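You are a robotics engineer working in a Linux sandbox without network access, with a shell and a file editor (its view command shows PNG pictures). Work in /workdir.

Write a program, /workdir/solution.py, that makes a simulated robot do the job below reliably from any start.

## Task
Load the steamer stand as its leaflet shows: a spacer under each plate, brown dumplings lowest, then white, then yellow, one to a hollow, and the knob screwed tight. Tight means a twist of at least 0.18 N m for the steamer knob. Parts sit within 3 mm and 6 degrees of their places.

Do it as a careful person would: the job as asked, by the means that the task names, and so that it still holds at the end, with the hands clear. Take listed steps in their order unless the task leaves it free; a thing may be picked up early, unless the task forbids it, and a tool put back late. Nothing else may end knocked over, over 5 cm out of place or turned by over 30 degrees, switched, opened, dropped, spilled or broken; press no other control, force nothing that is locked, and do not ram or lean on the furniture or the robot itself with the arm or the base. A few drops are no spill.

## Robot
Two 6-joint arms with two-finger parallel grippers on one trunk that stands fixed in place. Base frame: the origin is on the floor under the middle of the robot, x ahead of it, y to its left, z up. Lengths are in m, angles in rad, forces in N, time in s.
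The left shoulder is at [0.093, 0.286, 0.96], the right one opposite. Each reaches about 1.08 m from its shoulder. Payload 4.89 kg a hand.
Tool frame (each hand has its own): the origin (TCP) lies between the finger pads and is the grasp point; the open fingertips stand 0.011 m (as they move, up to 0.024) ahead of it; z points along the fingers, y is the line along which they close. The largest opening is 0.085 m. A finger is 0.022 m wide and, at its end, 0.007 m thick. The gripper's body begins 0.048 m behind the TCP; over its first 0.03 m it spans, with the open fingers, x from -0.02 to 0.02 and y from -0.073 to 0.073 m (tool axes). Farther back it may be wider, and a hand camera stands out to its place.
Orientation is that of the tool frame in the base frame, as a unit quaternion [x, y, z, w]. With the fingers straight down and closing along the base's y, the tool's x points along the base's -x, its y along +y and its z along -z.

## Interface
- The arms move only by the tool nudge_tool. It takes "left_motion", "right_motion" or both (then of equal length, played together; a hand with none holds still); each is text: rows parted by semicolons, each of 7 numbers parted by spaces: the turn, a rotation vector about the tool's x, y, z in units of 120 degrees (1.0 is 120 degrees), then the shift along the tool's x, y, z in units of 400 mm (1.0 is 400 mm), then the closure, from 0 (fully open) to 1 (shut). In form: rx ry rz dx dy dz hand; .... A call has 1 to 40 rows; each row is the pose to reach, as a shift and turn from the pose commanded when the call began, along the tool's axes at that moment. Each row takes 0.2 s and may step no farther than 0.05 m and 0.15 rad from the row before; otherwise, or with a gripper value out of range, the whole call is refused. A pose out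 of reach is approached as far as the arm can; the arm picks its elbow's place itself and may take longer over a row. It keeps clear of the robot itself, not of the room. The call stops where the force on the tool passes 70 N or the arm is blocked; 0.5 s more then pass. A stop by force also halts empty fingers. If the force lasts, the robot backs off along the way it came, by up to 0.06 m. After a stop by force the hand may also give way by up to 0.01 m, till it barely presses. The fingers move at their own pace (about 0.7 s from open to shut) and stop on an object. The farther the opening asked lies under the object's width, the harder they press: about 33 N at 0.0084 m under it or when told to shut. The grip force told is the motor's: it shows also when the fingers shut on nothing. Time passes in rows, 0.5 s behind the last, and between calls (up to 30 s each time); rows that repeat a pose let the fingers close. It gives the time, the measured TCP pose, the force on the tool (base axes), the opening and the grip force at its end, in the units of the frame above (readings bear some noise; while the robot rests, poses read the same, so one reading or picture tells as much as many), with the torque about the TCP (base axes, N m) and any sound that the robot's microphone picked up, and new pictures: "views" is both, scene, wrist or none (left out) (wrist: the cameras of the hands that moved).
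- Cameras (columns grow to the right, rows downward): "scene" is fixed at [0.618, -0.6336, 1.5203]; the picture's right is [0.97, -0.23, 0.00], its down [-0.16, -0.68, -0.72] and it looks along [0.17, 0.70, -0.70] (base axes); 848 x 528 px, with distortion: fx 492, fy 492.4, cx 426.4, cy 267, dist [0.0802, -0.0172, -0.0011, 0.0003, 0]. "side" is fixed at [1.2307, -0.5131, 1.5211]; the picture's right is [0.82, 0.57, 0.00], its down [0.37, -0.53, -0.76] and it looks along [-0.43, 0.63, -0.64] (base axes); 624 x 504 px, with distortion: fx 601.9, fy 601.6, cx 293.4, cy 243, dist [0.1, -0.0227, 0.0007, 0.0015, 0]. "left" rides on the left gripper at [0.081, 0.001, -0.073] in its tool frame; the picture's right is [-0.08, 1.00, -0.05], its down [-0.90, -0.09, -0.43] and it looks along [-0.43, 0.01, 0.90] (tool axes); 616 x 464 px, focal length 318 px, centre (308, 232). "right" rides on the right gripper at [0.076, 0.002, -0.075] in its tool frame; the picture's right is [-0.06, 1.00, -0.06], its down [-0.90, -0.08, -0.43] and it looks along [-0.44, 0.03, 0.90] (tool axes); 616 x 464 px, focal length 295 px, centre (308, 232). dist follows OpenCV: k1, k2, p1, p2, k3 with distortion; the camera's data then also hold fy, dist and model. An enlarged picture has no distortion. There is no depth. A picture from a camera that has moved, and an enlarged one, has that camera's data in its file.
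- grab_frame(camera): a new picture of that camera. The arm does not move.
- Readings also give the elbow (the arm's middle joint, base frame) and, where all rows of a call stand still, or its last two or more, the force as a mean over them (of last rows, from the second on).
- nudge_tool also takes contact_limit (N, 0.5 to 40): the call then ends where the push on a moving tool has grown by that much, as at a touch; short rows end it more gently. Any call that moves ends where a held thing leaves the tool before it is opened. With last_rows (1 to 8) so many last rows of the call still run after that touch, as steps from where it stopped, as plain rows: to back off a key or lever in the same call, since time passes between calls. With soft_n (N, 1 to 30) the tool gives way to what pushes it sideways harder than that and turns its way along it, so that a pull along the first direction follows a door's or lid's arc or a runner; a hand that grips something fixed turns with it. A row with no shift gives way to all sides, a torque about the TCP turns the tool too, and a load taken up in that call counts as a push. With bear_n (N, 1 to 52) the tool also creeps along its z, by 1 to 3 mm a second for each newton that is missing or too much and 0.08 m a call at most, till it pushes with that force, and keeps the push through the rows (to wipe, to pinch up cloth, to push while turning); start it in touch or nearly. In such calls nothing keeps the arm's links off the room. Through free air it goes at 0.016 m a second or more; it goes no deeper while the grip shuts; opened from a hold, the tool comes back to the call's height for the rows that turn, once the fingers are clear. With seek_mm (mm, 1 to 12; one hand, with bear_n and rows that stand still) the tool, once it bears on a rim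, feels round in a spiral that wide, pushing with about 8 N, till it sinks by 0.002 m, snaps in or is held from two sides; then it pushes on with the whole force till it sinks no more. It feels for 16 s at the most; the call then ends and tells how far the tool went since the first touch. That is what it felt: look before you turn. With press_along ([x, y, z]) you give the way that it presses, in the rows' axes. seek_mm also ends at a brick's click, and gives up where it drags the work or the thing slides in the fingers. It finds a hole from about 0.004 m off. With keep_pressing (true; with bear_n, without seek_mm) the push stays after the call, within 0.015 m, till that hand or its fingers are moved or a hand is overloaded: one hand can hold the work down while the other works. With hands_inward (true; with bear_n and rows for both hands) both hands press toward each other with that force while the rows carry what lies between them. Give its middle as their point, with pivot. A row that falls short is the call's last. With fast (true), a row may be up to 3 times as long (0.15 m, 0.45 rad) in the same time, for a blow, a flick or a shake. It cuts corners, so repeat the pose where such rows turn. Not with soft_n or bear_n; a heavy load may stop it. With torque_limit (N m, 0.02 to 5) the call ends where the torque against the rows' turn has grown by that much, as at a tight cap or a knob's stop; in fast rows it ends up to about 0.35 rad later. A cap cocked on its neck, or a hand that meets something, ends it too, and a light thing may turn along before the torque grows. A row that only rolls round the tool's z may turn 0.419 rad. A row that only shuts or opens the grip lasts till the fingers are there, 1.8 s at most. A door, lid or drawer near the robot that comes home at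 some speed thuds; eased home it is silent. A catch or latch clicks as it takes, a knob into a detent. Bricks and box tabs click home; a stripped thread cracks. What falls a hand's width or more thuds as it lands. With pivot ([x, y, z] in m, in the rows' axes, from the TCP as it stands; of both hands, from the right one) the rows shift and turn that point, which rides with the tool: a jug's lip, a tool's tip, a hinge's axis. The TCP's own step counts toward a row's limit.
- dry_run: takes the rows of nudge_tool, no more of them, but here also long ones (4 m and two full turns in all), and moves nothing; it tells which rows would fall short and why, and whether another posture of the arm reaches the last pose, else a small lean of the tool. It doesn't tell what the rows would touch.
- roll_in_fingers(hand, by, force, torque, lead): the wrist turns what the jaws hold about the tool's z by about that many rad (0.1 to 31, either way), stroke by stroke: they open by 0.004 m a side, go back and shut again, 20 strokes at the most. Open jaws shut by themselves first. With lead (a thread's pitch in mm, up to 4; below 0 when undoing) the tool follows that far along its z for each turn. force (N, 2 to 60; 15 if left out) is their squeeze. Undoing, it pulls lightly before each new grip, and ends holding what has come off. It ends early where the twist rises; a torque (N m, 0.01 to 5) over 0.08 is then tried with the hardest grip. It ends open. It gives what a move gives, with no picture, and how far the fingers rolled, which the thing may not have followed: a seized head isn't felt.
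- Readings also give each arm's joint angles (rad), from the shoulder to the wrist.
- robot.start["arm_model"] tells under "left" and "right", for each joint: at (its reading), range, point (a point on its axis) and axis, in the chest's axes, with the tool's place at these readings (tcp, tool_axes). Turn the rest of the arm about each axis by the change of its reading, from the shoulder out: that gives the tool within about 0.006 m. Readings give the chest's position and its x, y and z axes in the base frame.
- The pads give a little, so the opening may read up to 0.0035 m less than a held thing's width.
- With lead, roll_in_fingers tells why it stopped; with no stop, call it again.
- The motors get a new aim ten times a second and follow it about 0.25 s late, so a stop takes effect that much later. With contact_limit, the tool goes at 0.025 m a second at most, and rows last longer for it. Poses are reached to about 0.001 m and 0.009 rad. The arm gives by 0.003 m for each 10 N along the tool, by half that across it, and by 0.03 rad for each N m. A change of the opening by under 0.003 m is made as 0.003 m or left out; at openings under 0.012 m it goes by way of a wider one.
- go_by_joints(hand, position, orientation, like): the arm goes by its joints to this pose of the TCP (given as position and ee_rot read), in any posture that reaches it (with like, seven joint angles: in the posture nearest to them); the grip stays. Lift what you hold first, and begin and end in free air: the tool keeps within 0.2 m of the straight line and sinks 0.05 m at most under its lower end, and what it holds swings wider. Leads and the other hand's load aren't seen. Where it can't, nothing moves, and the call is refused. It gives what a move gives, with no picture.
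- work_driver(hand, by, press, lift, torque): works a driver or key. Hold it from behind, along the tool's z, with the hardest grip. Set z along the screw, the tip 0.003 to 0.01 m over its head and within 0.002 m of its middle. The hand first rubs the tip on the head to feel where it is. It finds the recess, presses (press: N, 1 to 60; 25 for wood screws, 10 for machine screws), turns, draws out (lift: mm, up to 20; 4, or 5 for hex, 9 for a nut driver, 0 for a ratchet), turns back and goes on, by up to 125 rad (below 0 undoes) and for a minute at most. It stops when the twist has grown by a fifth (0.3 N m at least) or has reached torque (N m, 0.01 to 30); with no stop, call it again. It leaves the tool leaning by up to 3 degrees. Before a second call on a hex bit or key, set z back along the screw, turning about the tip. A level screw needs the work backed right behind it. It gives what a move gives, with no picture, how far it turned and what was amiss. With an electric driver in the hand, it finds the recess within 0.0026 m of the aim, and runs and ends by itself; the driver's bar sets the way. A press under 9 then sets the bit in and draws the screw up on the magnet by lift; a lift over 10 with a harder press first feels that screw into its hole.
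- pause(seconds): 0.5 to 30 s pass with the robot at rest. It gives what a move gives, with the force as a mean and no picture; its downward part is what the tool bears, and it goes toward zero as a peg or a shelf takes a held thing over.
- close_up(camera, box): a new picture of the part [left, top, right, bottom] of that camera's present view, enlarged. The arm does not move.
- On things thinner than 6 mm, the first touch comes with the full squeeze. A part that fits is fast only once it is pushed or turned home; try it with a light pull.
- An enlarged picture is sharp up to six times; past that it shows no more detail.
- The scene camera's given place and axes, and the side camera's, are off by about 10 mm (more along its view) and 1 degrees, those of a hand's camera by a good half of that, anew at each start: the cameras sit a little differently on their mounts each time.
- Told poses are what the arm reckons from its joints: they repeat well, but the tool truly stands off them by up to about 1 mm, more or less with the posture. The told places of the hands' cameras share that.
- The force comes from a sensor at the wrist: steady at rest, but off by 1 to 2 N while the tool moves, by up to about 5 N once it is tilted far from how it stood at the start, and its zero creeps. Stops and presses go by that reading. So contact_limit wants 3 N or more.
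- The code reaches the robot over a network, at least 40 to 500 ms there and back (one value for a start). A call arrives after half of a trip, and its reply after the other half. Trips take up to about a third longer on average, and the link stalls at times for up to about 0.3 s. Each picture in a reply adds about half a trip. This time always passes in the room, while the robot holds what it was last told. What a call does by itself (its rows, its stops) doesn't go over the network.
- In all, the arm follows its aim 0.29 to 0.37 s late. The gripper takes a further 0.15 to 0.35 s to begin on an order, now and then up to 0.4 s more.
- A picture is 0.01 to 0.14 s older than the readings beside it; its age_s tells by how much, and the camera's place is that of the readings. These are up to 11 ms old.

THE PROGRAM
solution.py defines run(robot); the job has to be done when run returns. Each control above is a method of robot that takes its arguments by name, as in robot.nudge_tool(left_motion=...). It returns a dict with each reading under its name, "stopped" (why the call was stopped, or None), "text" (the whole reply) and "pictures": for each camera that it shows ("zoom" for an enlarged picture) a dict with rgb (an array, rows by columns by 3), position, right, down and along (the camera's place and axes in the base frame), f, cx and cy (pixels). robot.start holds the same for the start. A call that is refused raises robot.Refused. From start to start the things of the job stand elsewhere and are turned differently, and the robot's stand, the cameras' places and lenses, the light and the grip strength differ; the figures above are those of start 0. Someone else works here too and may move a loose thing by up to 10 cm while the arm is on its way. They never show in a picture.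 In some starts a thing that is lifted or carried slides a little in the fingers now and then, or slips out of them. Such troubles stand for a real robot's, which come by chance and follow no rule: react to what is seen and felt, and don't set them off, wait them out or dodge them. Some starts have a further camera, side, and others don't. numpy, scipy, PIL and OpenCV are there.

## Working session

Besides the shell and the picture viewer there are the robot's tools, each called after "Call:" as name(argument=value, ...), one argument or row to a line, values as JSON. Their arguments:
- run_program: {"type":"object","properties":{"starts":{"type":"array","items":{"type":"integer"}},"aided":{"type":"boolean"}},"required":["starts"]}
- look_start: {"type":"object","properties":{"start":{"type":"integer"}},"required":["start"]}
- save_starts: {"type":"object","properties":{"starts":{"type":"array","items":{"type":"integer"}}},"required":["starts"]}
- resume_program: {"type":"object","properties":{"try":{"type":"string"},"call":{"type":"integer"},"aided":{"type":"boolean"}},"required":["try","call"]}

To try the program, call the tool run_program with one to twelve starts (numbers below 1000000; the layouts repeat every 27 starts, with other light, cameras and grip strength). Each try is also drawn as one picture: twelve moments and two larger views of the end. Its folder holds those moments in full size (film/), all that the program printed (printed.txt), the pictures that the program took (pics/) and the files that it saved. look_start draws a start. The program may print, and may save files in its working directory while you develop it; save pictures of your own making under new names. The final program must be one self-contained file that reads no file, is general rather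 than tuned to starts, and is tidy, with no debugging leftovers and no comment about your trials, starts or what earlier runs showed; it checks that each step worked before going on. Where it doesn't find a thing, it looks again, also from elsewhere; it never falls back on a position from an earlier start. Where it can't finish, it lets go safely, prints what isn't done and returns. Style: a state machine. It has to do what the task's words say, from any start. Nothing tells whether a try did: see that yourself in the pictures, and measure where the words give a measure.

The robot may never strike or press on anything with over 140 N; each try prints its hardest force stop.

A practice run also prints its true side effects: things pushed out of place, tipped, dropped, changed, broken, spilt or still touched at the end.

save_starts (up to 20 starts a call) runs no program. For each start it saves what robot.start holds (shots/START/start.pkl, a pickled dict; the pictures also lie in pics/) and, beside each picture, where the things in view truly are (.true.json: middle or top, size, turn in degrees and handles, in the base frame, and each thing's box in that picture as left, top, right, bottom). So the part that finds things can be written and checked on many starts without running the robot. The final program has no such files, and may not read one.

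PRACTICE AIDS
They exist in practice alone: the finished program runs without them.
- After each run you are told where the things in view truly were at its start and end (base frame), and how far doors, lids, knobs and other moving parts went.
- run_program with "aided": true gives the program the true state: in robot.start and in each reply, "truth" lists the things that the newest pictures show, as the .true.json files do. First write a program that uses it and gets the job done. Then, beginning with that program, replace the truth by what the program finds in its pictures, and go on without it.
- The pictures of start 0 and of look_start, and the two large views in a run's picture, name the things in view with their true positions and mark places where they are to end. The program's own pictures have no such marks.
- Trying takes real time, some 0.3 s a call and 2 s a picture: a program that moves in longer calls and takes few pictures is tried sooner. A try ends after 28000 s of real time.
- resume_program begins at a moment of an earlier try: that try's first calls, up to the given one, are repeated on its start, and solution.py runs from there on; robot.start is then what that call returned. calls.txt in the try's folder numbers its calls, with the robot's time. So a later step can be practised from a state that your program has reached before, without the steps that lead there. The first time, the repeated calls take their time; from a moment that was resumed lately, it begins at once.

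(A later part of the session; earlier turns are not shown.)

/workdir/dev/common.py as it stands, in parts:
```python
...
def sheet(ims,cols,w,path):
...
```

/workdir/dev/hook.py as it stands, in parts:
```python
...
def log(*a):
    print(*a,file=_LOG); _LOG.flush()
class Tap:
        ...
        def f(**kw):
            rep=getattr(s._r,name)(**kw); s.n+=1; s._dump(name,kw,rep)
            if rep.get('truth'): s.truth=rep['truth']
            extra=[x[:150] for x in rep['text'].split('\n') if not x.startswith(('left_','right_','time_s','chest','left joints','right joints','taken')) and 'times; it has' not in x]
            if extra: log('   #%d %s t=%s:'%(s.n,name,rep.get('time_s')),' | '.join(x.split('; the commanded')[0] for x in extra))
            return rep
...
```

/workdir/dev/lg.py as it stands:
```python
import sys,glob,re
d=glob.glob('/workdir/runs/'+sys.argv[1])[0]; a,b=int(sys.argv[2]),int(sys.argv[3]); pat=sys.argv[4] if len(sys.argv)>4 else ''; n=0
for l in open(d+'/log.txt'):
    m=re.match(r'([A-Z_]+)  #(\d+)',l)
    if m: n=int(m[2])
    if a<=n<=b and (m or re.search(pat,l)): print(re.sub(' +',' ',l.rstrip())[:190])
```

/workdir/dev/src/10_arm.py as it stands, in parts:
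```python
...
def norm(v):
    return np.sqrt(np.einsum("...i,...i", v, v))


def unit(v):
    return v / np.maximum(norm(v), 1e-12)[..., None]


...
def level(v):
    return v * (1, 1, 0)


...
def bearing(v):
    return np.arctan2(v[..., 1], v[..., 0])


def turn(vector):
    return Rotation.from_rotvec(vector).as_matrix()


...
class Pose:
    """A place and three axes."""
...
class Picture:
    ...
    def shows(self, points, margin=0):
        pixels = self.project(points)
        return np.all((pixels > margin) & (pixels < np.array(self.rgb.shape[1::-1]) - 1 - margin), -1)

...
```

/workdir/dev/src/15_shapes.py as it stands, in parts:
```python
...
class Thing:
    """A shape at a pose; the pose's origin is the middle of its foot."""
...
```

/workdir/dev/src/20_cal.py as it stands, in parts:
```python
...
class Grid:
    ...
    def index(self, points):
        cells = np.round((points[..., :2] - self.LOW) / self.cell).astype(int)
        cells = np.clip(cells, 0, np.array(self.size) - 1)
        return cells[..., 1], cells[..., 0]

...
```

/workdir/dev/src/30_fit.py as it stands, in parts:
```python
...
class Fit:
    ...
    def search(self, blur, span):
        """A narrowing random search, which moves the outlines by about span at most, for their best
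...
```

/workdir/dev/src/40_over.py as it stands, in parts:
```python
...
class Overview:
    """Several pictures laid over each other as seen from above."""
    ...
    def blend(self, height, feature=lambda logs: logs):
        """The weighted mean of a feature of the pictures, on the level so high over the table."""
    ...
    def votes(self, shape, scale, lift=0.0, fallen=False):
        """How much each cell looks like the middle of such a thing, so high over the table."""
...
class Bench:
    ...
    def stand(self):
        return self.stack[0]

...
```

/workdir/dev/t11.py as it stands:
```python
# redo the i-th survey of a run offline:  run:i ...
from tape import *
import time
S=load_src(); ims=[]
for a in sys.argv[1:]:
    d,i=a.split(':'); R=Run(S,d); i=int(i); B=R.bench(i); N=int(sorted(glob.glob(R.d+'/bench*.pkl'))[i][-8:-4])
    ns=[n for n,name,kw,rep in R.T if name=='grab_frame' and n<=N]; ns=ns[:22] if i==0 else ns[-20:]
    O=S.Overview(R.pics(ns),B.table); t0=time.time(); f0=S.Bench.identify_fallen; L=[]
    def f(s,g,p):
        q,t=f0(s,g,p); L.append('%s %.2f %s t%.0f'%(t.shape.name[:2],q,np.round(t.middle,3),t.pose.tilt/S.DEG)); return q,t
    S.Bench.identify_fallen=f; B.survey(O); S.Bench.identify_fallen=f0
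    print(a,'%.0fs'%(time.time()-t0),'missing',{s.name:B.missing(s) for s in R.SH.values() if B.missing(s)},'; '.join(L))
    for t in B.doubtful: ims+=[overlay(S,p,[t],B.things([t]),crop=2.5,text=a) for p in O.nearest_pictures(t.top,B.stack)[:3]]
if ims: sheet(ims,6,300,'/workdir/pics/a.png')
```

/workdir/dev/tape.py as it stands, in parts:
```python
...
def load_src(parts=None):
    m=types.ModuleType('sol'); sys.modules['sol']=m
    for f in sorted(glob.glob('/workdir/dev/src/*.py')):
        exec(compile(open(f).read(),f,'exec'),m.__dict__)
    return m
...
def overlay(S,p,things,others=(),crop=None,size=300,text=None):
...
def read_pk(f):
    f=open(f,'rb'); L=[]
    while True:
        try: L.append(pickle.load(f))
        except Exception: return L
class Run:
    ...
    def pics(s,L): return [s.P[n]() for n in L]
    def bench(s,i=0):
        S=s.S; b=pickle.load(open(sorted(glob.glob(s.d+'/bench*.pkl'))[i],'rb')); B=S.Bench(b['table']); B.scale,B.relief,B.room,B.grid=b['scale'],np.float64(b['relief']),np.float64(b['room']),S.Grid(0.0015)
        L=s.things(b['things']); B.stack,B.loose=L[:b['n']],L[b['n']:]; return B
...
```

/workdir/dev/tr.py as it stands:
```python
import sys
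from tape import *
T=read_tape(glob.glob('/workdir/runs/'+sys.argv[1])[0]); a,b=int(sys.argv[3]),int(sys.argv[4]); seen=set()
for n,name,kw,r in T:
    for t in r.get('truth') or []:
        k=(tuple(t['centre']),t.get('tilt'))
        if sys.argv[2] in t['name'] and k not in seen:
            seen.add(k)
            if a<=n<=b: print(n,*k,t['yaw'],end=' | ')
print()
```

```bash
cd /workdir/dev; python tr.py 037_start54 saffron 490 860; python tr.py 037_start54 plate 440 860;  python tr.py 037_start56 saffron 490 860; python lg.py 037_start56 509 690 'scrut' | cut -c1-150
```

```text
504 (0.828, 0.064, 0.759) 0 -11.0 | 514 (0.829, 0.064, 0.784) 0 -11.0 | 517 (0.906, 0.344, 0.954) 0 34.0 | 522 (0.905, 0.343, 0.955) 0 34.0 | 523 (0.905, 0.344, 0.915) 0 34.0 | 524 (0.906, 0.343, 0.91) 0 34.0 | 708 (0.906, 0.342, 0.91) 0 34.0 | 801 (0.907, 0.342, 0.91) 0 35.0 | 
455 (0.94, 0.53, 0.752) 0 141.0 | 456 (0.94, 0.529, 0.777) 0 141.0 | 459 (0.892, 0.301, 0.96) 0 165.0 | 465 (0.892, 0.301, 0.904) 0 165.0 | 715 (0.892, 0.301, 0.847) 0 -105.0 | 791 (0.892, 0.3, 0.847) 0 -105.0 | 791 (0.892, 0.3, 0.904) 0 164.0 | 

RECOVER #509 t=808.7
SURVEY #511 t=815.9
PLAN #545 t=876.4
EXAMINE #545 t=876.4
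 scrutinised knob q0.80 5 pics tilt 74
PLAN #555 t=932.7
EXAMINE #555 t=932.7
 scrutinised yellow dumpling q0.32 2 pics tilt 0
PLAN #560 t=951.2
APPROACH #560 t=951.2
GRASP #563 t=961.0
CARRY #575 t=976.2
LOWER #581 t=985.3
RELEASE #582 t=987.8
INSPECT #584 t=991.2
PLAN #586 t=991.2
RECOVER #586 t=991.2
SURVEY #588 t=997.9
PLAN #622 t=1053.6
EXAMINE #622 t=1053.6
 scrutinised yellow dumpling q0.36 2 pics tilt 0
PLAN #626 t=1095.1
EXAMINE #626 t=1095.1
 scrutinised yellow dumpling q0.29 2 pics tilt 87
PLAN #630 t=1103.9
EXAMINE #630 t=1103.9
 scrutinised knob q0.80 5 pics tilt 74
PLAN #640 t=1126.8
RECOVER #640 t=1126.8
SURVEY #640 t=1126.8
PLAN #674 t=1187.3
EXAMINE #674 t=1187.3
 scrutinised knob q0.80 5 pics tilt 74
PLAN #684 t=1237.6
RECOVER #684 t=1237.6
SURVEY #684 t=1237.6
```

View /workdir/runs/037_start56/film.png

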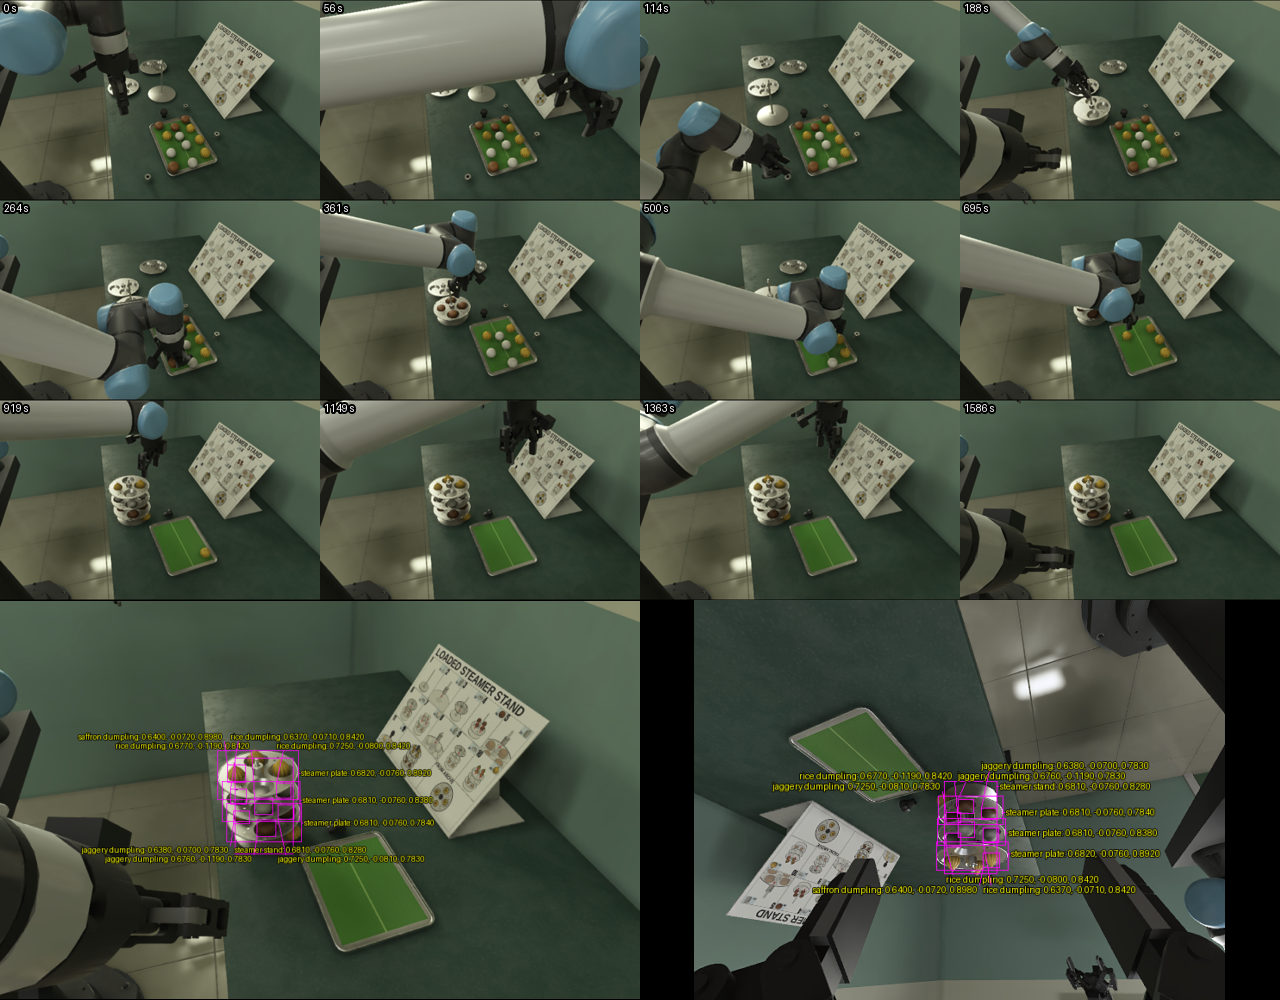

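```bash
cd /workdir/dev; cat > t35.py <<'E'
# seating: placed-off and seen-off in the tool's level frame (x ahead, y closing), and true offset
from tape import *
import re
S=load_src(); rows=[]
for d in [x for a in sys.argv[1:] for x in sorted(glob.glob('/workdir/runs/'+a))]:
    L=open(d+'/log.txt').read()
    if 'INSPECT' not in L: continue
    F={f['k']:f for f in read_pk(d+'/fits.pkl')}
    for blk in L.split('\nPLAN')[1:]:
        m=re.search(r'(left|right) (\w+) dumpling.*load',blk); lo=re.search(r'LOWER  #(\d+).*?squeeze (\S+).*?att \[(.*?)\]\n   placed off by \[(.*?)\]',blk,re.S)
        if not(m and lo and 'INSPECT' in blk): continue
        att=np.array(lo[3].split(),float); off=np.array(lo[4].split(),float); R=S.turn(S.UP*att[0]*S.DEG)
        fs=[F[int(k)] for k in re.findall(r'fit(\d+) '+m[2][:5],blk.split('INSPECT')[1])]; f=max(fs,key=lambda f:f['q'])
        seen=(f['out'][0][1]-f['things'][0][1])*1e3
        hs=[F[int(k)] for k in re.findall(r'fit(\d+) '+m[2][:5],blk.split('CARRY')[1].split('LOWER')[0])][-2:]
        h=[(x['out'][0][1]+x['out'][0][2][:,2]*0.012-x['things'][0][1]-x['things'][0][2][:,2]*0.012)*1e3@R for x in hs]
        rad=S.unit(S.level(f['things'][0][1]-f['others'][0][1]))@R
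        print(d[-2:],lo[1].rjust(3),m[1][0],m[2][0],'lean%4.0f'%att[1],'rad%5.0f'%(S.bearing(rad)/S.DEG),'sq',lo[2],'hold',*['%5.1f'%v for v in h[1]],'placed',*['%5.1f'%v for v in off@R],'seen',*['%5.1f'%v for v in (seen@R)[:2]],'|%.1f'%S.norm(seen))
E
python t35.py '035*' '037*' > /tmp/t35.txt; wc -l /tmp/t35.txt; sort -t'|' -k2 -n -r /tmp/t35.txt | head -32; python - <<'E'
import numpy as np,re
L=[l for l in open('/tmp/t35.txt')]
for s in 'bwy':
    A=np.array([[float(x) for x in re.findall(r'-?\d+\.?\d*',l.split('lean')[1])] for l in L if l.split()[3]==s])
    print(s,len(A),'hold',A[:,3:6].mean(0).round(2),A[:,3:6].std(0).round(2),'placed',A[:,6:9].mean(0).round(2),A[:,6:9].std(0).round(2),'seen',A[:,9:11].mean(0).round(2),A[:,9:11].std(0).round(2))
    for k in (0,1):
        X=np.c_[A[:,3+k],A[:,6+k],A[:,0]/10,np.cos(np.radians(A[:,1])-k*np.pi/2),np.ones(len(A))]; c=np.linalg.lstsq(X,A[:,9+k],rcond=None)[0]; print('   hold,placed,lean/10,radial,1:',c.round(2),'resid',(A[:,9+k]-X@c).std().round(2))
E
```

```text
138 /tmp/t35.txt
54 551 l y lean  16 rad  -15 sq 1.2 hold  -1.6  -0.7   1.2 placed   0.5  -0.6   8.2 seen  -1.0  -2.7 |2.9
46 542 r y lean   8 rad   30 sq 1.7 hold  -0.6   0.2   0.0 placed   0.2   0.4   6.1 seen  -1.1   2.1 |2.4
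54 522 l y lean   0 rad   45 sq 1.0 hold  -0.5  -1.0   1.7 placed   0.8  -0.3   4.8 seen   0.4  -2.0 |2.0
42 504 r y lean  -0 rad   45 sq 1.2 hold  -0.7   0.1  -0.0 placed   0.3  -0.7   4.3 seen  -0.6  -1.9 |2.0
47 521 r y lean  -0 rad   45 sq 1.1 hold  -0.1  -0.1   0.8 placed  -0.0  -0.0   4.4 seen  -0.4   1.8 |1.9
44 599 r y lean   8 rad  -15 sq 1.0 hold   0.7  -0.2  -0.8 placed   0.7   0.5   6.6 seen   0.6   1.8 |1.9
54 421 l w lean  16 rad -135 sq 0.1 hold  -0.2  -0.8   0.6 placed  -0.9   0.5   5.6 seen  -1.8  -0.2 |1.8
48 497 r y lean   0 rad -165 sq 1.6 hold   1.0   0.0  -0.7 placed   0.0   0.1   5.2 seen   0.7   1.5 |1.7
44 545 r y lean  -0 rad   45 sq 1.3 hold   0.5   0.2  -0.4 placed  -0.2   0.2   5.0 seen  -0.4  -1.7 |1.7
54 364 l w lean  -0 rad  -15 sq 1.0 hold  -0.2  -0.7   0.7 placed   0.7   0.2   2.2 seen  -0.0  -1.6 |1.6
44 195 r b lean   0 rad  135 sq 0.2 hold   0.4  -0.2  -0.3 placed  -0.3   0.3   3.7 seen  -1.5  -0.4 |1.6
42 128 r b lean   8 rad  135 sq 0.9 hold  -0.4   0.1   0.9 placed  -0.1   0.1   5.1 seen  -0.2   1.6 |1.6
52 494 r y lean   0 rad -150 sq 1.3 hold  -0.5  -0.3   0.2 placed  -0.7  -0.6   5.0 seen  -1.5  -0.2 |1.5
46 512 r y lean  -0 rad  135 sq 1.4 hold  -0.1   0.2   0.1 placed  -0.7   0.2   4.3 seen  -1.4  -0.7 |1.5
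46 487 r y lean  -0 rad  -45 sq 0.9 hold  -0.3  -0.0  -0.2 placed  -0.4  -0.2   4.6 seen  -1.0   1.1 |1.5
42 530 r y lean  -0 rad -135 sq 0.7 hold  -0.3  -0.2  -0.2 placed  -0.4   0.3   5.4 seen  -1.3  -0.8 |1.5
42 476 r y lean  -0 rad  180 sq 1.0 hold   0.3   0.0   0.5 placed   0.3   1.0   4.7 seen   0.0   1.5 |1.5
54 333 l w lean   8 rad  165 sq 0.6 hold   0.2  -0.3   1.0 placed  -1.3   0.3   2.9 seen  -1.3  -0.3 |1.4
48 581 r y lean  -0 rad  135 sq 2.0 hold  -0.8   0.3   2.0 placed  -0.5  -0.3   4.7 seen  -1.1  -0.9 |1.4
48 207 r b lean   8 rad  135 sq 0.9 hold  -0.1  -0.0   0.7 placed   0.8  -0.2   6.3 seen  -0.1   1.4 |1.4
45 156 r b lean   8 rad -135 sq 1.1 hold  -0.1  -0.2   0.0 placed  -0.9   0.0   6.2 seen  -1.2  -0.6 |1.4
43 214 r b lean  -8 rad  -45 sq 0.7 hold   0.1  -0.1  -0.3 placed  -0.2   0.1   6.2 seen  -0.1  -1.4 |1.4
56 450 r y lean  -0 rad  150 sq 1.1 hold  -0.3   0.0   0.1 placed   0.4   0.4   3.9 seen   0.1  -1.3 |1.3
56 127 r b lean   8 rad  135 sq 0.3 hold  -0.4   0.1   0.2 placed   0.4  -0.0   4.9 seen  -0.8   1.0 |1.3
52 262 r b lean  -0 rad   45 sq 1.0 hold  -0.4  -0.1   0.3 placed  -0.3   0.1   4.6 seen  -1.0   0.9 |1.3
48 367 r w lean   0 rad -165 sq 1.4 hold  -0.7  -0.2   1.0 placed  -0.2   0.2   2.6 seen  -1.3  -0.1 |1.3
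47 365 r w lean  -0 rad   45 sq 2.0 hold   0.0  -0.2   0.2 placed  -0.8   0.4   1.8 seen  -1.0   0.9 |1.3
47 145 r b lean   8 rad  135 sq 0.3 hold  -0.3  -0.1   0.2 placed  -0.2   0.1   6.2 seen  -0.8   1.1 |1.3
43 124 r b lean   8 rad  135 sq 0.5 hold  -0.3   0.1   0.7 placed  -0.5   0.2   6.1 seen  -1.0  -0.8 |1.3
42 214 r b lean   8 rad -135 sq 1.2 hold  -0.9  -0.0   1.0 placed  -0.1  -0.3   6.2 seen   1.3  -0.2 |1.3
56 315 r w lean  -0 rad  150 sq 0.7 hold  -0.2   0.1   0.4 placed  -0.7  -0.2   2.1 seen  -1.2  -0.0 |1.2
52 554 r y lean   8 rad   15 sq 1.4 hold   1.5  -0.2  -1.9 placed  -0.3   0.1   6.3 seen  -1.1   0.3 |1.2
b 48 hold [-0.19 -0.04  0.27] [0.47 0.26 0.69] placed [ 0.02 -0.    4.77] [0.41 0.38 1.74] seen [-0.21 -0.05] [0.52 0.8 ]
   hold,placed,lean/10,radial,1: [-0.04  0.57  0.26  0.35 -0.25] resid 0.45
   hold,placed,lean/10,radial,1: [ 0.7   0.6   0.02  0.2  -0.03] resid 0.72
w 48 hold [ 0.28 -0.08 -0.  ] [0.58 0.26 0.69] placed [0.02 0.02 2.68] [0.5  0.37 0.84] seen [-0.15 -0.06] [0.59 0.45]
   hold,placed,lean/10,radial,1: [ 0.21  0.95 -0.03  0.08 -0.23] resid 0.31
   hold,placed,lean/10,radial,1: [ 0.7   0.71  0.02  0.17 -0.01] resid 0.3
y 42 hold [-0.07 -0.03  0.25] [0.75 0.26 1.15] placed [ 0.12 -0.04  5.1 ] [0.5  0.38 0.91] seen [-0.22 -0.01] [0.68 1.03]
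   hold,placed,lean/10,radial,1: [ 0.31  1.03 -0.38  0.   -0.26] resid 0.4
   hold,placed,lean/10,radial,1: [ 0.35  1.04 -0.24 -0.34  0.09] resid 0.92
```

```bash
cd /workdir/dev; python tr.py 037_start52 rice 300 860; grep '^52' /tmp/t35.txt; python tr.py 037_start52 plate 270 860; python tr.py 037_start56 saffron 440 860;  grep '^56' /tmp/t35.txt | tail -3
```

```text
326 (0.842, -0.182, 0.763) 0 28.0 | 331 (0.841, -0.183, 0.787) 1 29.0 | 334 (0.767, 0.109, 0.893) 0 65.0 | 339 (0.768, 0.11, 0.893) 0 65.0 | 340 (0.768, 0.11, 0.854) 0 65.0 | 341 (0.768, 0.11, 0.852) 0 65.0 | 352 (0.887, -0.225, 0.763) 0 96.0 | 357 (0.887, -0.226, 0.787) 0 96.0 | 360 (0.715, 0.042, 0.895) 0 118.0 | 361 (0.715, 0.042, 0.894) 0 118.0 | 365 (0.715, 0.042, 0.854) 0 118.0 | 366 (0.715, 0.042, 0.852) 0 118.0 | 380 (0.814, -0.24, 0.763) 0 118.0 | 385 (0.815, -0.239, 0.787) 0 118.0 | 388 (0.776, 0.049, 0.894) 0 -175.0 | 393 (0.776, 0.049, 0.854) 0 -175.0 | 394 (0.776, 0.049, 0.852) 0 -175.0 | 410 (0.802, -0.289, 0.788) 0 -128.0 | 413 (0.707, 0.103, 0.897) 0 -46.0 | 418 (0.707, 0.103, 0.856) 0 -47.0 | 419 (0.707, 0.103, 0.852) 0 -46.0 | 438 (0.708, 0.103, 0.852) 0 -46.0 | 439 (0.717, 0.044, 0.852) 0 117.0 | 439 (0.768, 0.109, 0.852) 0 63.0 | 439 (0.774, 0.051, 0.852) 0 -176.0 | 439 (0.712, 0.103, 0.852) 0 -47.0 | 613 (0.715, 0.046, 0.852) 0 114.0 | 613 (0.77, 0.108, 0.852) 0 59.0 | 613 (0.772, 0.049, 0.852) 0 -179.0 | 613 (0.713, 0.105, 0.852) 0 -50.0 | 617 (0.712, 0.049, 0.852) 0 108.0 | 617 (0.773, 0.105, 0.852) 0 54.0 | 617 (0.769, 0.047, 0.852) 0 175.0 | 617 (0.716, 0.108, 0.852) 0 -56.0 | 
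52 177 r b lean   8 rad  135 sq 0.5 hold  -0.1   0.4  -0.1 placed   0.3  -0.3   1.6 seen   0.0   0.1 |0.1
52 206 r b lean   8 rad -135 sq 0.7 hold   0.1   0.3  -0.1 placed   0.1   0.0   1.6 seen   0.1   0.2 |0.3
52 234 r b lean   8 rad -135 sq 0.4 hold  -0.5   0.0   0.7 placed   0.1  -0.6   2.7 seen   0.1  -0.0 |0.1
52 262 r b lean  -0 rad   45 sq 1.0 hold  -0.4  -0.1   0.3 placed  -0.3   0.1   4.6 seen  -1.0   0.9 |1.3
52 339 r w lean  -0 rad   15 sq 1.3 hold   0.7   0.2  -0.8 placed  -0.4   0.2   1.7 seen  -0.5   0.1 |0.5
52 364 r w lean  -0 rad -150 sq 1.0 hold   0.7  -0.4  -0.3 placed  -0.2   0.2   1.9 seen  -0.0   0.0 |0.0
52 392 r w lean   0 rad  -45 sq 1.4 hold   0.4   0.4  -0.0 placed  -0.4  -0.1   2.3 seen  -0.1   0.0 |0.1
52 417 r w lean  -8 rad   45 sq 0.9 hold  -0.2  -0.2  -0.1 placed  -0.1  -0.2   4.9 seen   0.1  -0.6 |0.6
52 494 r y lean   0 rad -150 sq 1.3 hold  -0.5  -0.3   0.2 placed  -0.7  -0.6   5.0 seen  -1.5  -0.2 |1.5
52 525 r y lean  -0 rad  -45 sq 1.4 hold  -0.8   0.1   0.4 placed   0.3  -0.2   5.3 seen  -0.4  -0.5 |0.7
52 554 r y lean   8 rad   15 sq 1.4 hold   1.5  -0.2  -1.9 placed  -0.3   0.1   6.3 seen  -1.1   0.3 |1.2
52 584 r y lean   8 rad  135 sq 1.2 hold  -0.7   0.2   0.1 placed   0.7   0.4   6.8 seen   0.3   0.6 |0.7
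297 (0.835, 0.48, 0.782) 0 151.0 | 299 (0.835, 0.48, 0.783) 0 151.0 | 300 (0.741, 0.076, 0.957) 0 135.0 | 305 (0.74, 0.076, 0.957) 0 135.0 | 307 (0.741, 0.076, 0.848) 0 142.0 | 439 (0.743, 0.077, 0.794) 0 -45.0 | 439 (0.743, 0.077, 0.848) 0 141.0 | 454 (1.007, 0.256, 0.782) 0 -177.0 | 457 (0.744, 0.078, 0.957) 0 141.0 | 462 (0.743, 0.076, 0.957) 0 141.0 | 463 (0.744, 0.076, 0.938) 0 141.0 | 464 (0.743, 0.077, 0.903) 1 141.0 | 465 (0.743, 0.077, 0.902) 0 141.0 | 
442 (0.778, -0.244, 0.806) 1 174.0 | 443 (0.778, -0.243, 0.807) 1 174.0 | 444 (0.778, -0.243, 0.806) 1 174.0 | 445 (0.64, -0.071, 0.942) 0 -162.0 | 446 (0.64, -0.072, 0.942) 0 -162.0 | 447 (0.639, -0.072, 0.942) 0 -162.0 | 450 (0.639, -0.071, 0.942) 0 -162.0 | 451 (0.639, -0.071, 0.902) 0 -162.0 | 452 (0.64, -0.072, 0.898) 0 -162.0 | 
56 450 r y lean  -0 rad  150 sq 1.1 hold  -0.3   0.0   0.1 placed   0.4   0.4   3.9 seen   0.1  -1.3 |1.3
56 477 r y lean   1 rad  -30 sq 1.1 hold   0.1   0.2  -0.0 placed   0.2   0.1   4.5 seen   0.3  -0.8 |0.9
56 581 r y lean  -0 rad   45 sq 0.9 hold  -0.2  -0.1   0.6 placed  -0.4  -0.2   5.2 seen  -0.5  -0.0 |0.5
```

```bash
cd /workdir/dev; python lg.py 037_start52 430 445 '.' | cut -c1-300; python - <<'E'
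from tape import *
T=read_pk('/workdir/runs/037_start52/tape.pkl')
for n,name,kw,rep in T:
    if 435<n<443 and name=='nudge_tool': print(n,rep['time_s'],rep['right_position'],rep['right_ft_force'],[(t['centre'],t.get('tilt'),t['yaw']) for t in rep.get('truth') or [] if 'stand' in t['name']])
E
grep -h 'went since' /workdir/runs/03[57]*/log.txt | cut -c1-250 | head -30
```

```text
CARRY #431 t=728.3
 fit206 spacer q=0.76 at [0.7415 0.0761 0.9538] moved [-0.2 -0.4 -0.6] tilt 0.0 truth: d=[-0.5 -0.9 -0.2] tilt=0
 fit207 spacer q=0.76 at [0.7414 0.076 0.9538] moved [-0.2 -0.4 -0.6] tilt 0.1 truth: d=[-0.6 -1. -0.2] tilt=0
 fit208 stand+12 q=0.61 at [0.7417 0.0758 0.8379] moved [0.2 0. 0. ] tilt 0.0 truth: d=[ 0.7 -0.2 -0.1] tilt=0
 gap 19.6 squeeze 21.5 force [-2.2, -0.2, 1.8] att [27. 38.2 0.2]
THREAD #436 t=733.2
LOWER #437 t=738.0
 #438 nudge_tool t=739.6: stopped in row 5 (right hand): the force on the tool changed by as much as was asked
 #439 nudge_tool t=763.3: the right tool went since the first touch: [0.0011, -0.0001, -0.0025]
 gap 18.5 squeeze 21.9 force [-6.7, 4.1, 9.2] att [26.2 39.1 0.1]
 placed off by [ 1.32 -0.1 -2.23] aim [ 1.32 -0.1 -2.23]
RELEASE #439 t=763.3
INSPECT #441 t=767.4
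 fit209 stand+13 q=0.55 at [0.7435 0.077 0.8379] moved [1.8 1.3 0. ] tilt 0.0 truth: d=[ 0.5 0. -0.1] tilt=0
 fit210 spacer q=0.66 at [0.7434 0.0766 0.8749] moved [-0.1 -0.5 0. ] tilt 0.0 truth: d=[ 0.4 -0.4 -0.1] tilt=0
 fit211 plate q=0.22 at [0.7417 0.077 0.9019] moved [-1.8 -0. 0. ] tilt 0.0
PLAN #445 t=767.4
 left plate [1.006 0.256 0.757] att [24. 38. 0.] load cpu 0.1
APPROACH #445 t=767.4
 fit212 plate q=0.64 at [1.0061 0.2561 0.7575] moved [0. 0.1 0. ] tilt 0.0 truth: d=[ 0.1 0.1 -0.5] tilt=0
437 738.0 [0.7324, 0.0723, 0.957] [-3.5, -3.0, 2.8] [([0.741, 0.076, 0.838], 0, -7.0)]
438 739.6 [0.7322, 0.0721, 0.9508] [-5.2, -3.2, 1.4] [([0.741, 0.076, 0.838], 0, -7.0)]
439 763.3 [0.7339, 0.0718, 0.8959] [-6.7, 4.1, 9.2] [([0.743, 0.077, 0.838], 0, -7.0)]
440 765.6 [0.7339, 0.0718, 0.8959] [-2.7, -1.0, 2.2] [([0.743, 0.077, 0.838], 0, -7.0)]
441 767.4 [0.7359, 0.0696, 0.9515] [-2.2, -0.5, 1.3] [([0.743, 0.077, 0.838], 0, -7.0)]
   #75 nudge_tool t=148.5: the right tool went since the first touch: [-0.0014, -0.0012, -0.0804]
   #235 nudge_tool t=388.2: the right tool went since the first touch: [-0.0021, -0.0004, -0.0804]
   #237 nudge_tool t=448.6: the right tool went since the first touch: [-0.001, -0.0001, -0.0804]
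   #462 nudge_tool t=726.2: the right tool went since the first touch: [-0.0011, -0.001, -0.0752] | stopped in row 3 (right hand): it sank and bears again, or is held from two sides
   #246 nudge_tool t=434.3: the left tool went since the first touch: [-0.0016, 0.0002, -0.0799]
   #405 nudge_tool t=652.7: the right tool went since the first touch: [-0.0021, -0.0001, -0.0653] | stopped in row 3 (right hand): it sank and bears again, or is held from two sides
   #561 nudge_tool t=884.8: the right tool went since the first touch: [-0.001, 0.0005, 0.0]
   #90 nudge_tool t=166.8: the right tool went since the first touch: [-0.0008, -0.002, -0.0801]
   #412 nudge_tool t=646.8: the right tool went since the first touch: [-0.0013, -0.0008, -0.0675] | stopped in row 3 (right hand): it sank and bears again, or is held from two sides
   #439 nudge_tool t=763.3: the right tool went since the first touch: [0.0011, -0.0001, -0.0025]
   #114 nudge_tool t=241.5: the right tool went since the first touch: [-0.002, -0.0004, -0.0803]
   #334 nudge_tool t=689.0: the right tool went since the first touch: [-0.0008, -0.0006, -0.0805]
   #496 nudge_tool t=951.8: the right tool went since the first touch: [-0.0022, -0.0012, -0.068] | stopped in row 3 (right hand): it sank and bears again, or is held from two sides
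```

```bash
cd /workdir/dev; cat > t36.py <<'E'
# forces while threading and lowering on the rod (tool-level frame)
from tape import *
import re
S=load_src()
for d in [x for a in sys.argv[2:] for x in sorted(glob.glob('/workdir/runs/'+a))]:
    L=open(d+'/log.txt').read(); T={n:(name,kw,rep) for n,name,kw,rep in read_pk(d+'/tape.pkl')}
    for blk in L.split('\nPLAN')[1:]:
        m=re.search(r'(left|right) (spacer|plate).*load',blk); a=re.search(r'att \[([^\]]*)\]\nTHREAD  #(\d+).*RELEASE  #(\d+)',blk,re.S)
        if not(m and a) or m[2] not in sys.argv[1]: continue
        h=m[1]; n0=int(a[2]); R=S.turn(S.UP*float(a[1].split()[0])*S.DEG)
        while T[n0][0]!='nudge_tool': n0-=1
        r0=T[n0][2]; s='%s %3d %s%s'%(d[-2:],n0,h[0],m[2][0])
        for n in range(int(a[2])+1,int(a[3])+1):
            name,kw,r=T[n]
            if name!='nudge_tool': continue
            s+=' |%s%s %4.1f %4.1f %4.0f F%3.0f%3.0f%3.0f'%('S'*('seek_mm' in kw),'!'*bool(r['stopped']),*((np.array(r[h+'_position'])-r0[h+'_position'])@R*1e3),*((np.array(r[h+'_ft_force'])-r0[h+'_ft_force'])@R))
        st=re.search(r'INSPECT.*?stand.*?moved \[(.*?)\]',blk,re.S); print(s,'stand',(np.array(st[1].split(),float)@R)[:2].round(1))
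E
python t36.py spacer '035*' '037*'; python t36.py plate '035*' '037*' | cut -c1-150
```

```text
42  73 rs |!  0.3 -0.1   -8 F  0  0  2 |S -1.9 -0.5  -89 F  1 -0  0 | -1.7 -0.8 -183 F  0  0  0 stand [-0.4 -0.1]
42 229 rs |!  0.4  0.8   -8 F  0 -1  0 |S -1.2  0.8  -89 F  0  0 -0 | -1.5  0.6 -130 F  0 -0  0 stand [ 0.3 -0.1]
42 394 rs | -0.8 -0.2  -20 F -0  0  0 | -0.9 -0.1  -77 F -2  2  1 stand [ 0.5 -0. ]
43  66 rs |!  0.0  0.2   -9 F -0  0 -0 |S -0.1  0.5  -89 F -0  1 -1 | -0.1  0.5 -174 F  0  0  1 stand [ 0.2 -0. ]
43 235 rs |! -0.6 -0.4   -9 F -0  0  1 |S -1.4 -0.3  -89 F  0 -0  0 | -1.6 -0.3 -124 F -0 -0  0 stand [0.4 0.1]
43 392 rs | -0.1 -0.6  -20 F -0  0 -1 | -0.2 -0.1  -73 F -0 -0 -0 stand [0.1 0. ]
44 139 rs | -0.5  0.5  -20 F  0 -0 -0 | -0.4  0.6 -201 F  1  0  0 stand [ 0.2 -0.1]
44 297 rs | -0.5 -0.1  -19 F  1 -0 -0 | -0.4 -0.2 -141 F  1 -0 -0 stand [0.5 0.1]
44 456 rs |! -0.0  0.2   -8 F -1  1  2 |S! -1.1 -0.3  -84 F  0 -1  1 stand [ 0.3 -0.1]
45  67 rs |  0.3 -0.1  -20 F -1  0  0 |  0.2 -0.3 -174 F  0  0  1 stand [ 0.4 -0. ]
45 244 ls |!  0.1 -0.1   -9 F  1  0  1 |S -1.4 -0.4  -89 F -0 -0  0 | -1.3 -0.7 -124 F  0  1  1 stand [ 0.3 -0.1]
45 403 rs |!  0.2 -0.2   -8 F  0  0  1 |S! -1.8  0.7  -73 F  0  0  0 stand [0.4 0.1]
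46  66 rs | -0.3  0.0  -20 F  0 -0  0 | -0.4  0.5 -193 F  1  0  0 stand [ 0.4 -0.3]
46 228 rs |  0.3  0.3  -19 F -1 -0  0 | -0.1  0.3 -136 F -1  0 -1 stand [ 0.2 -0.2]
46 394 ls | -1.0 -0.5  -19 F -1 -0  1 | -1.3 -0.6  -80 F -2 -3  1 stand [-0.   0.1]
47  88 rs |!  0.2 -0.0   -8 F  0  0  1 |S -1.5 -1.3  -88 F  0 -0  1 | -1.5 -1.4 -180 F  0  0  0 stand [-0.7 -0.6]
47 254 rs | -0.8  0.4  -19 F -1 -0 -0 | -0.7 -0.3 -127 F -1 -0  0 stand [0.4 0.1]
47 410 rs |!  0.4 -1.1   -8 F  0 -0  1 |S! -1.2 -1.0  -76 F  0 -0  1 | -1.2 -1.0  -76 F  0 -0  0 stand [ 0.2 -0. ]
48 124 rs |  0.1  0.1  -20 F  0 -0  0 | -0.1 -0.2 -175 F  0 -0  0 stand [ 0.1 -0.1]
48 282 rs |  0.5 -0.1  -20 F -0  0  0 |  0.6 -0.3 -126 F  0  0  0 stand [ 0.2 -0. ]
48 434 rs |  0.1 -0.1  -21 F -0  0  0 | -0.2 -0.3  -74 F -2  2  1 stand [ 0.4 -0.4]
51 105 rs | -0.5  0.3  -20 F  0 -0  0 | -0.3  0.3 -184 F -1 -0  1 stand [ 0.3 -0. ]
51 269 rs |  0.3 -0.2  -20 F  0 -1  0 |  0.4 -0.8 -130 F  0 -0  2 stand [ 0.5 -0.1]
52 121 rs |  0.1 -0.9  -20 F -0  0 -1 | -0.2 -0.8 -186 F -1 -0 -1 stand [0.1 0. ]
52 277 rs |  0.5  0.1  -20 F -0 -0  0 |  0.7 -0.1 -132 F -1  0  0 stand [ 0.3 -0. ]
52 432 rs | -0.4  0.2  -20 F -2 -2  1 |! -0.7  0.1  -26 F -4 -1 -0 |S  0.7 -0.9  -81 F -2  6  7 stand [2.2 0.3]
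53 112 rs |!  0.2  0.1   -8 F  1  0  2 |S -2.0  0.7  -88 F -0 -1 -0 | -2.2  0.5 -181 F -0 -1  0 stand [-0.6 -0.3]
53 332 rs |! -0.1  0.0   -8 F  0 -0  2 |S -1.2 -0.0  -88 F  1 -1  0 | -1.2 -0.0 -128 F  1 -1  1 stand [0.2 0.1]
53 494 rs |!  0.2 -0.2   -8 F  0 -0  1 |S! -2.4 -0.1  -76 F  0 -1  1 stand [-0.3  0.1]
54  72 ls | -0.6 -0.7  -20 F  0 -0 -0 | -0.5 -0.8 -196 F  1 -0  0 stand [ 1.  -0.4]
54 281 ls |  0.4  0.7  -20 F -0  0  1 | -0.2  0.5 -139 F -1  1  2 stand [ 0.3 -0. ]
54 441 ls | -0.6  0.4  -19 F -1 -0  0 | -0.9  0.3  -81 F -0  0  1 stand [ 0.2 -0.1]
56  71 rs |  0.5  0.6  -20 F -0 -0 -1 |  0.5  0.6 -186 F -0  0  0 stand [0.6 0.1]
56 233 rs | -0.2 -0.1  -19 F -0  0  0 | -0.7  0.2 -131 F -1 -0 -0 stand [ 0.1 -0.1]
56 386 rs |  0.4 -0.3  -20 F -0  0 -0 |  0.1 -0.4  -77 F  0  0 -0 stand [ 0.4 -0.1]
42  98 lp |  0.3  0.0  -20 F  0  0  0 |  0.3  0.3 -159 F -0  0  1 stand [0.8 0.2]
42 258 lp |  0.3 -0.2  -20 F  0 -0  1 |  0.3 -0.5 -107 F -0 -1  1 stand [0.7 0.3]
42 418 lp |  0.3  0.1  -20 F -1 -0  1 | -0.1  0.4  -53 F -1 -0  3 stand [0.2 0.2]
43  90 lp |  0.6 -0.1  -20 F  0 -0  0 |  0.6  0.6 -153 F  0 -1  1 stand [-0.   0.3]
43 255 lp | -0.1 -0.7  -20 F -1 -0 -0 |  0.4 -0.1 -101 F -0  0 -0 stand [0.5 0.3]
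43 415 lp |  0.9 -0.5  -20 F  0 -0  0 |  0.7 -0.2  -51 F  0 -0  0 stand [0.2 0.1]
44 158 lp |  1.1 -0.2  -21 F -1  0  0 |  0.8 -0.2 -174 F -1 -0  0 stand [0.6 0.4]
44 325 lp | -0.4  0.0  -20 F  0 -0  0 | -0.5  0.1 -115 F -0 -0  1 stand [ 0.4 -0.4]
44 480 lp |  0.8 -0.1  -20 F -1 -0  0 |  0.4  0.1  -57 F -0 -1  3 stand [ 0.8 -0.3]
45  95 lp |  0.1 -0.3  -21 F  0 -1  1 |  0.1 -0.2 -152 F -0 -0  1 stand [0.6 0.1]
45 264 lp |  0.6  0.1  -20 F -0 -1  1 |  0.3 -0.3 -101 F -0 -1  2 stand [ 0.2 -0.1]
45 428 lp | -1.1  0.1  -19 F -1 -1  1 | -1.4  0.3  -50 F -1 -0  0 stand [-0.   0.1]
46  90 lp |  1.0  0.3  -20 F -0  0  0 |  0.3  0.5 -168 F -0 -1  1 stand [ 0.  -0.3]
46 251 lp |  0.6  0.1  -20 F  1 -0  0 |  0.4 -0.2 -112 F  0 -0  2 stand [ 0.4 -0. ]
46 417 lp | -0.3 -0.0  -19 F -0 -0  0 | -0.3 -0.1  -55 F -2 -0  1 stand [ 0.7 -0.3]
47 109 lp |  0.1  0.0  -20 F -0  1  1 |  0.2 -0.2 -156 F  0  0  0 stand [ 1.  -0.3]
47 274 lp |  0.1 -0.2  -19 F  0  0  1 |  0.2 -0.2 -104 F -1  0  3 stand [0.2 0.5]
47 430 lp | -0.3 -0.6  -20 F -1  0 -0 | -0.5 -0.6  -52 F -0 -1  2 stand [ 0.  -0.2]
48 148 lp |  0.7 -0.2  -20 F -1 -0  1 |  0.7 -0.5 -153 F -0  0 -0 stand [ 0.2 -0. ]
48 306 lp | -0.1  1.0  -20 F -0  0  0 | -0.4  0.9 -101 F -0  1  0 stand [0.5 0.3]
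48 463 lp |  0.1  0.3  -20 F  1 -0  0 | -0.4 -0.1  -51 F  1 -0  1 stand [-0.3 -0. ]
51 133 lp |  0.3  0.8  -19 F -1 -0  0 | -0.2  0.6 -160 F -0 -0  2 stand [ 0.1 -0. ]
51 288 lp |  0.6  0.2  -20 F -0 -0 -0 |  0.7  0.3 -107 F -0 -0 -0 stand [1.  0.3]
52 140 lp |  0.2 -0.4  -19 F -0 -0  0 | -0.0  0.1 -161 F  1 -1  0 stand [-0.1 -0.1]
52 305 lp | -0.3  0.7  -21 F -0 -1  1 | -0.3  0.2 -109 F -0 -1  1 stand [ 1.6 -0.4]
52 462 lp |  0.9 -0.0  -20 F -0  0  1 |  0.7  0.2  -55 F -1 -0  0 stand [0.7 0.5]
53 195 lp |  0.1 -0.1  -20 F -0 -1  0 |  0.6  0.1 -157 F  1 -1  1 stand [0.9 0.1]
53 362 lp |  0.4  0.1  -20 F -0 -0  2 |  0.6  0.0 -105 F -1 -1  1 stand [0.6 0.2]
53 513 lp |  1.1  0.3  -19 F -0 -1  1 |  0.7  0.2  -52 F -1 -1  1 stand [ 0.6 -0.1]
54  90 lp |  0.2  0.4  -20 F  0 -0  0 |  0.4  0.7 -170 F  0  0  2 stand [ 1.3 -0.2]
54 304 lp | -0.1  0.2  -20 F  0 -0  1 |  0.3  0.4 -113 F  0  0  3 stand [ 0.1 -0.6]
54 459 lp | -0.8  0.1  -21 F  1  0  0 | -0.1 -0.1  -56 F  0 -0  2 stand [ 1.2 -0.3]
56  95 lp |  0.9  0.2  -19 F  1 -0  0 |  1.0  0.3 -161 F  0 -0  1 stand [0.1 0.3]
56 253 lp |  0.6  0.4  -20 F  0 -0  0 |  0.2  0.7 -108 F  1 -0  1 stand [-0.1  0.1]
56 409 lp |  0.3 -0.7  -19 F  0 -1  0 |  0.4 -0.5  -53 F -0 -0  2 stand [1.4 0.1]
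```

```bash
cd /workdir/dev; sed -e 's/(spacer|plate)/(knob)/; s/RELEASE  #/SCREW  #/' t36.py > t37.py; python t37.py knob '031*' '035*' '037*'; cat > t38.py <<'E'
# final true offsets of the dumplings, from the last truth that lists them
from tape import *
for d in [x for a in sys.argv[1:] for x in sorted(glob.glob('/workdir/runs/'+a))]:
    T=read_pk(d+'/tape.pkl'); tr=[r['truth'] for n,_,_,r in T if r.get('truth')]; out={}
    for t in tr[-6:]:
        st=[x for x in t if 'stand' in x['name']]
        if not st: continue
        k=st[0]['size'][2]/0.1907
        for x in t:
            if 'dumpling' not in x['name']: continue
            P=[p for p in t if 'plate' in p['name'] and abs(p['foot_top_z'][0]+0.003-x['foot_top_z'][0])<0.01]
            if not P: continue
            p=P[0]; o=min((np.hypot(*(np.array(x['centre'][:2])-p['centre'][:2]-0.0437*k*np.array([np.cos(a),np.sin(a)]))) for a in np.radians(p['yaw']+90*np.arange(4))))
            out.setdefault(id(t),[]).append('%s%.1f%s'%(x['name'][0],o*1e3,'t%d'%x['tilt'] if x['tilt'] else ''))
    print(d[-2:],*max(list(out.values())[::-1],key=len,default=[]))
E
python t38.py '035*' '037*'
```

```text
12 498 rk |! -0.3  0.5  -17 F -0 -0  1 stand [ 0.8 -0.5]
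14 488 rk |  0.5  0.6  -18 F  1 -2  4 stand [ 0.2 -0.2]
16 688 rk |!  0.6 -0.5  -17 F  0  1  1 stand [-0.2  0.1]
42 596 rk |! -0.4 -0.1  -16 F -2 -0  0 stand [-0.3 -0.1]
43 565 rk |! -1.0 -0.1  -18 F  0 -0  1 stand [ 0.1 -1.4]
44 614 rk |!  0.2 -0.2  -19 F  1  0  0 stand [-0.8 -0.7]
45 555 rk |! -0.1 -0.1  -10 F -0  0 -1 |S -1.3  1.0  -17 F  4  5  7 stand [-0.7  0.5]
46 557 rk |  0.3  0.8  -17 F  2  2  4 stand [-0.2 -0. ]
47 572 rk |! -1.2 -0.2  -15 F -1 -0  0 stand [-0.1 -0.5]
48 596 rk |!  0.5  0.2  -16 F -0 -0  0 stand [ 0.1 -0.9]
52 604 rk |! -0.6  0.7  -19 F -1  2  0 stand [0.  0.4]
53 651 rk |!  0.2  0.5  -16 F  1  1  1 stand [-0.6 -0.1]
42 j0.5 j0.5 j1.8 j1.1 r1.2 r1.7 r0.8 r0.3 s1.1
43 j1.0 j1.4 j2.0 j1.0 r0.6 r0.8 r0.7 r0.7 s2.0
44 j1.2 j2.3 j1.0 j1.0 r1.2 r1.0 r1.0 r0.2 s1.0
45 j1.0 j0.8 j1.3 j0.8 r0.8 r0.7 r0.8 r0.8 s1.4
46 j1.5 j1.4 j1.1 j1.1 r0.8 r1.5 r0.8 r1.5 s0.9
47 j0.2 j0.9 j1.2 j0.9 r0.8 r1.1 r0.2 r0.2 s0.2
48 j1.5 j0.5 j1.0 j1.2 r0.5 r1.2 r1.0 r1.0 s1.7
49 j290.4 j409.8 j323.0 j311.3 r465.3 r416.2 r372.2 r428.3 s475.0
50 j361.9 j323.7 j479.8 j383.9 r410.0 r493.0 r414.3 r398.7 s282.4
51 j0.7 j1.5 j1.5 j0.8 r0.7 r0.7 r0.7 r0.7 s385.1
52 j1.1 j0.8 j1.2 j0.3 r1.8 r2.6 r3.9 r2.5 s0.4
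53 j0.4 j1.3 j0.9 j0.4 r0.4 r0.4 r0.9 r0.4 s1.2
54 j0.9 j1.5 j2.2 j0.7 r0.7 r1.7 r0.9 r2.3 s3.3
55 j275.1 j369.6 j399.8 j462.9 r298.8 r320.0 r425.0 r490.5 s365.4
56 j0.7 j1.0 j0.3 j0.7 r1.6 r1.3 r1.0 r1.2 s1.6
```

```bash
cd /workdir/dev; timeout 300 python t11.py 037_start56:2 2>&1 | cut -c1-900; cat > t39.py <<'E'
from tape import *
S=load_src(); R=Run(S,'037_start56'); B=R.bench(2); N=int(sorted(glob.glob(R.d+'/bench*.pkl'))[2][-8:-4])
P=R.pics([n for n,name,kw,rep in R.T if name=='grab_frame' and n<=N][-20:]); O=S.Overview(P,B.table)
g=S.Thing(S.YELLOW,S.Pose((0.73,-0.14,B.table)),B.scale)
ims=[overlay(S,p,[g],B.stack,crop=4,text=str(k)) for k,p in enumerate(P) if p.shows(g.middle)]
v=O.votes(S.YELLOW,B.scale,0,True); r,c=O.grid.index(g.middle)
im=np.clip(np.exp(O.blend(0.016)+R.body.right.table_colour)*1.3-12,0,255).astype(np.uint8)[...,::-1]
ims+=[cv2.resize(x[r-70:r+70,c-70:c+70],(300,300)) for x in (im,np.dstack([np.clip(v*255,0,255).astype(np.uint8)]*3))]
sheet(ims,6,300,'/workdir/pics/a.png')
E
python t39.py
```

```text
037_start56:2 26s missing {} ye -0.03 [ 1.052 -0.144  0.748] t126; ye 0.30 [ 1.008 -0.802  0.744] t115; ye -0.32 [ 1.304 -0.239  0.734] t125; ye 0.35 [ 1.045 -0.803  0.745] t120; ye -0.06 [1.068 0.004 0.753] t116; ye -0.12 [ 0.67  -0.115  0.888] t125; ye -0.34 [ 0.63  -0.121  0.883] t102; ye -0.40 [ 0.721 -0.115  0.884] t79; ye 0.13 [ 0.723 -0.07   0.903] t74; kn 0.50 [ 0.824 -0.128  0.745] t77; kn 0.31 [ 0.826 -0.129  0.751] t53; kn -0.05 [ 1.091 -0.76   0.759] t92; kn 0.04 [ 1.007 -0.701  0.751] t106; kn 0.01 [ 1.02  -0.709  0.776] t91; kn 0.08 [ 0.675 -0.134  0.903] t23; kn -0.05 [ 0.632 -0.125  0.908] t153; kn -0.04 [ 0.724 -0.073  0.9  ] t58; kn -0.00 [ 0.72  -0.126  0.907] t14; kn 0.00 [ 0.612 -0.025  0.914] t95
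```

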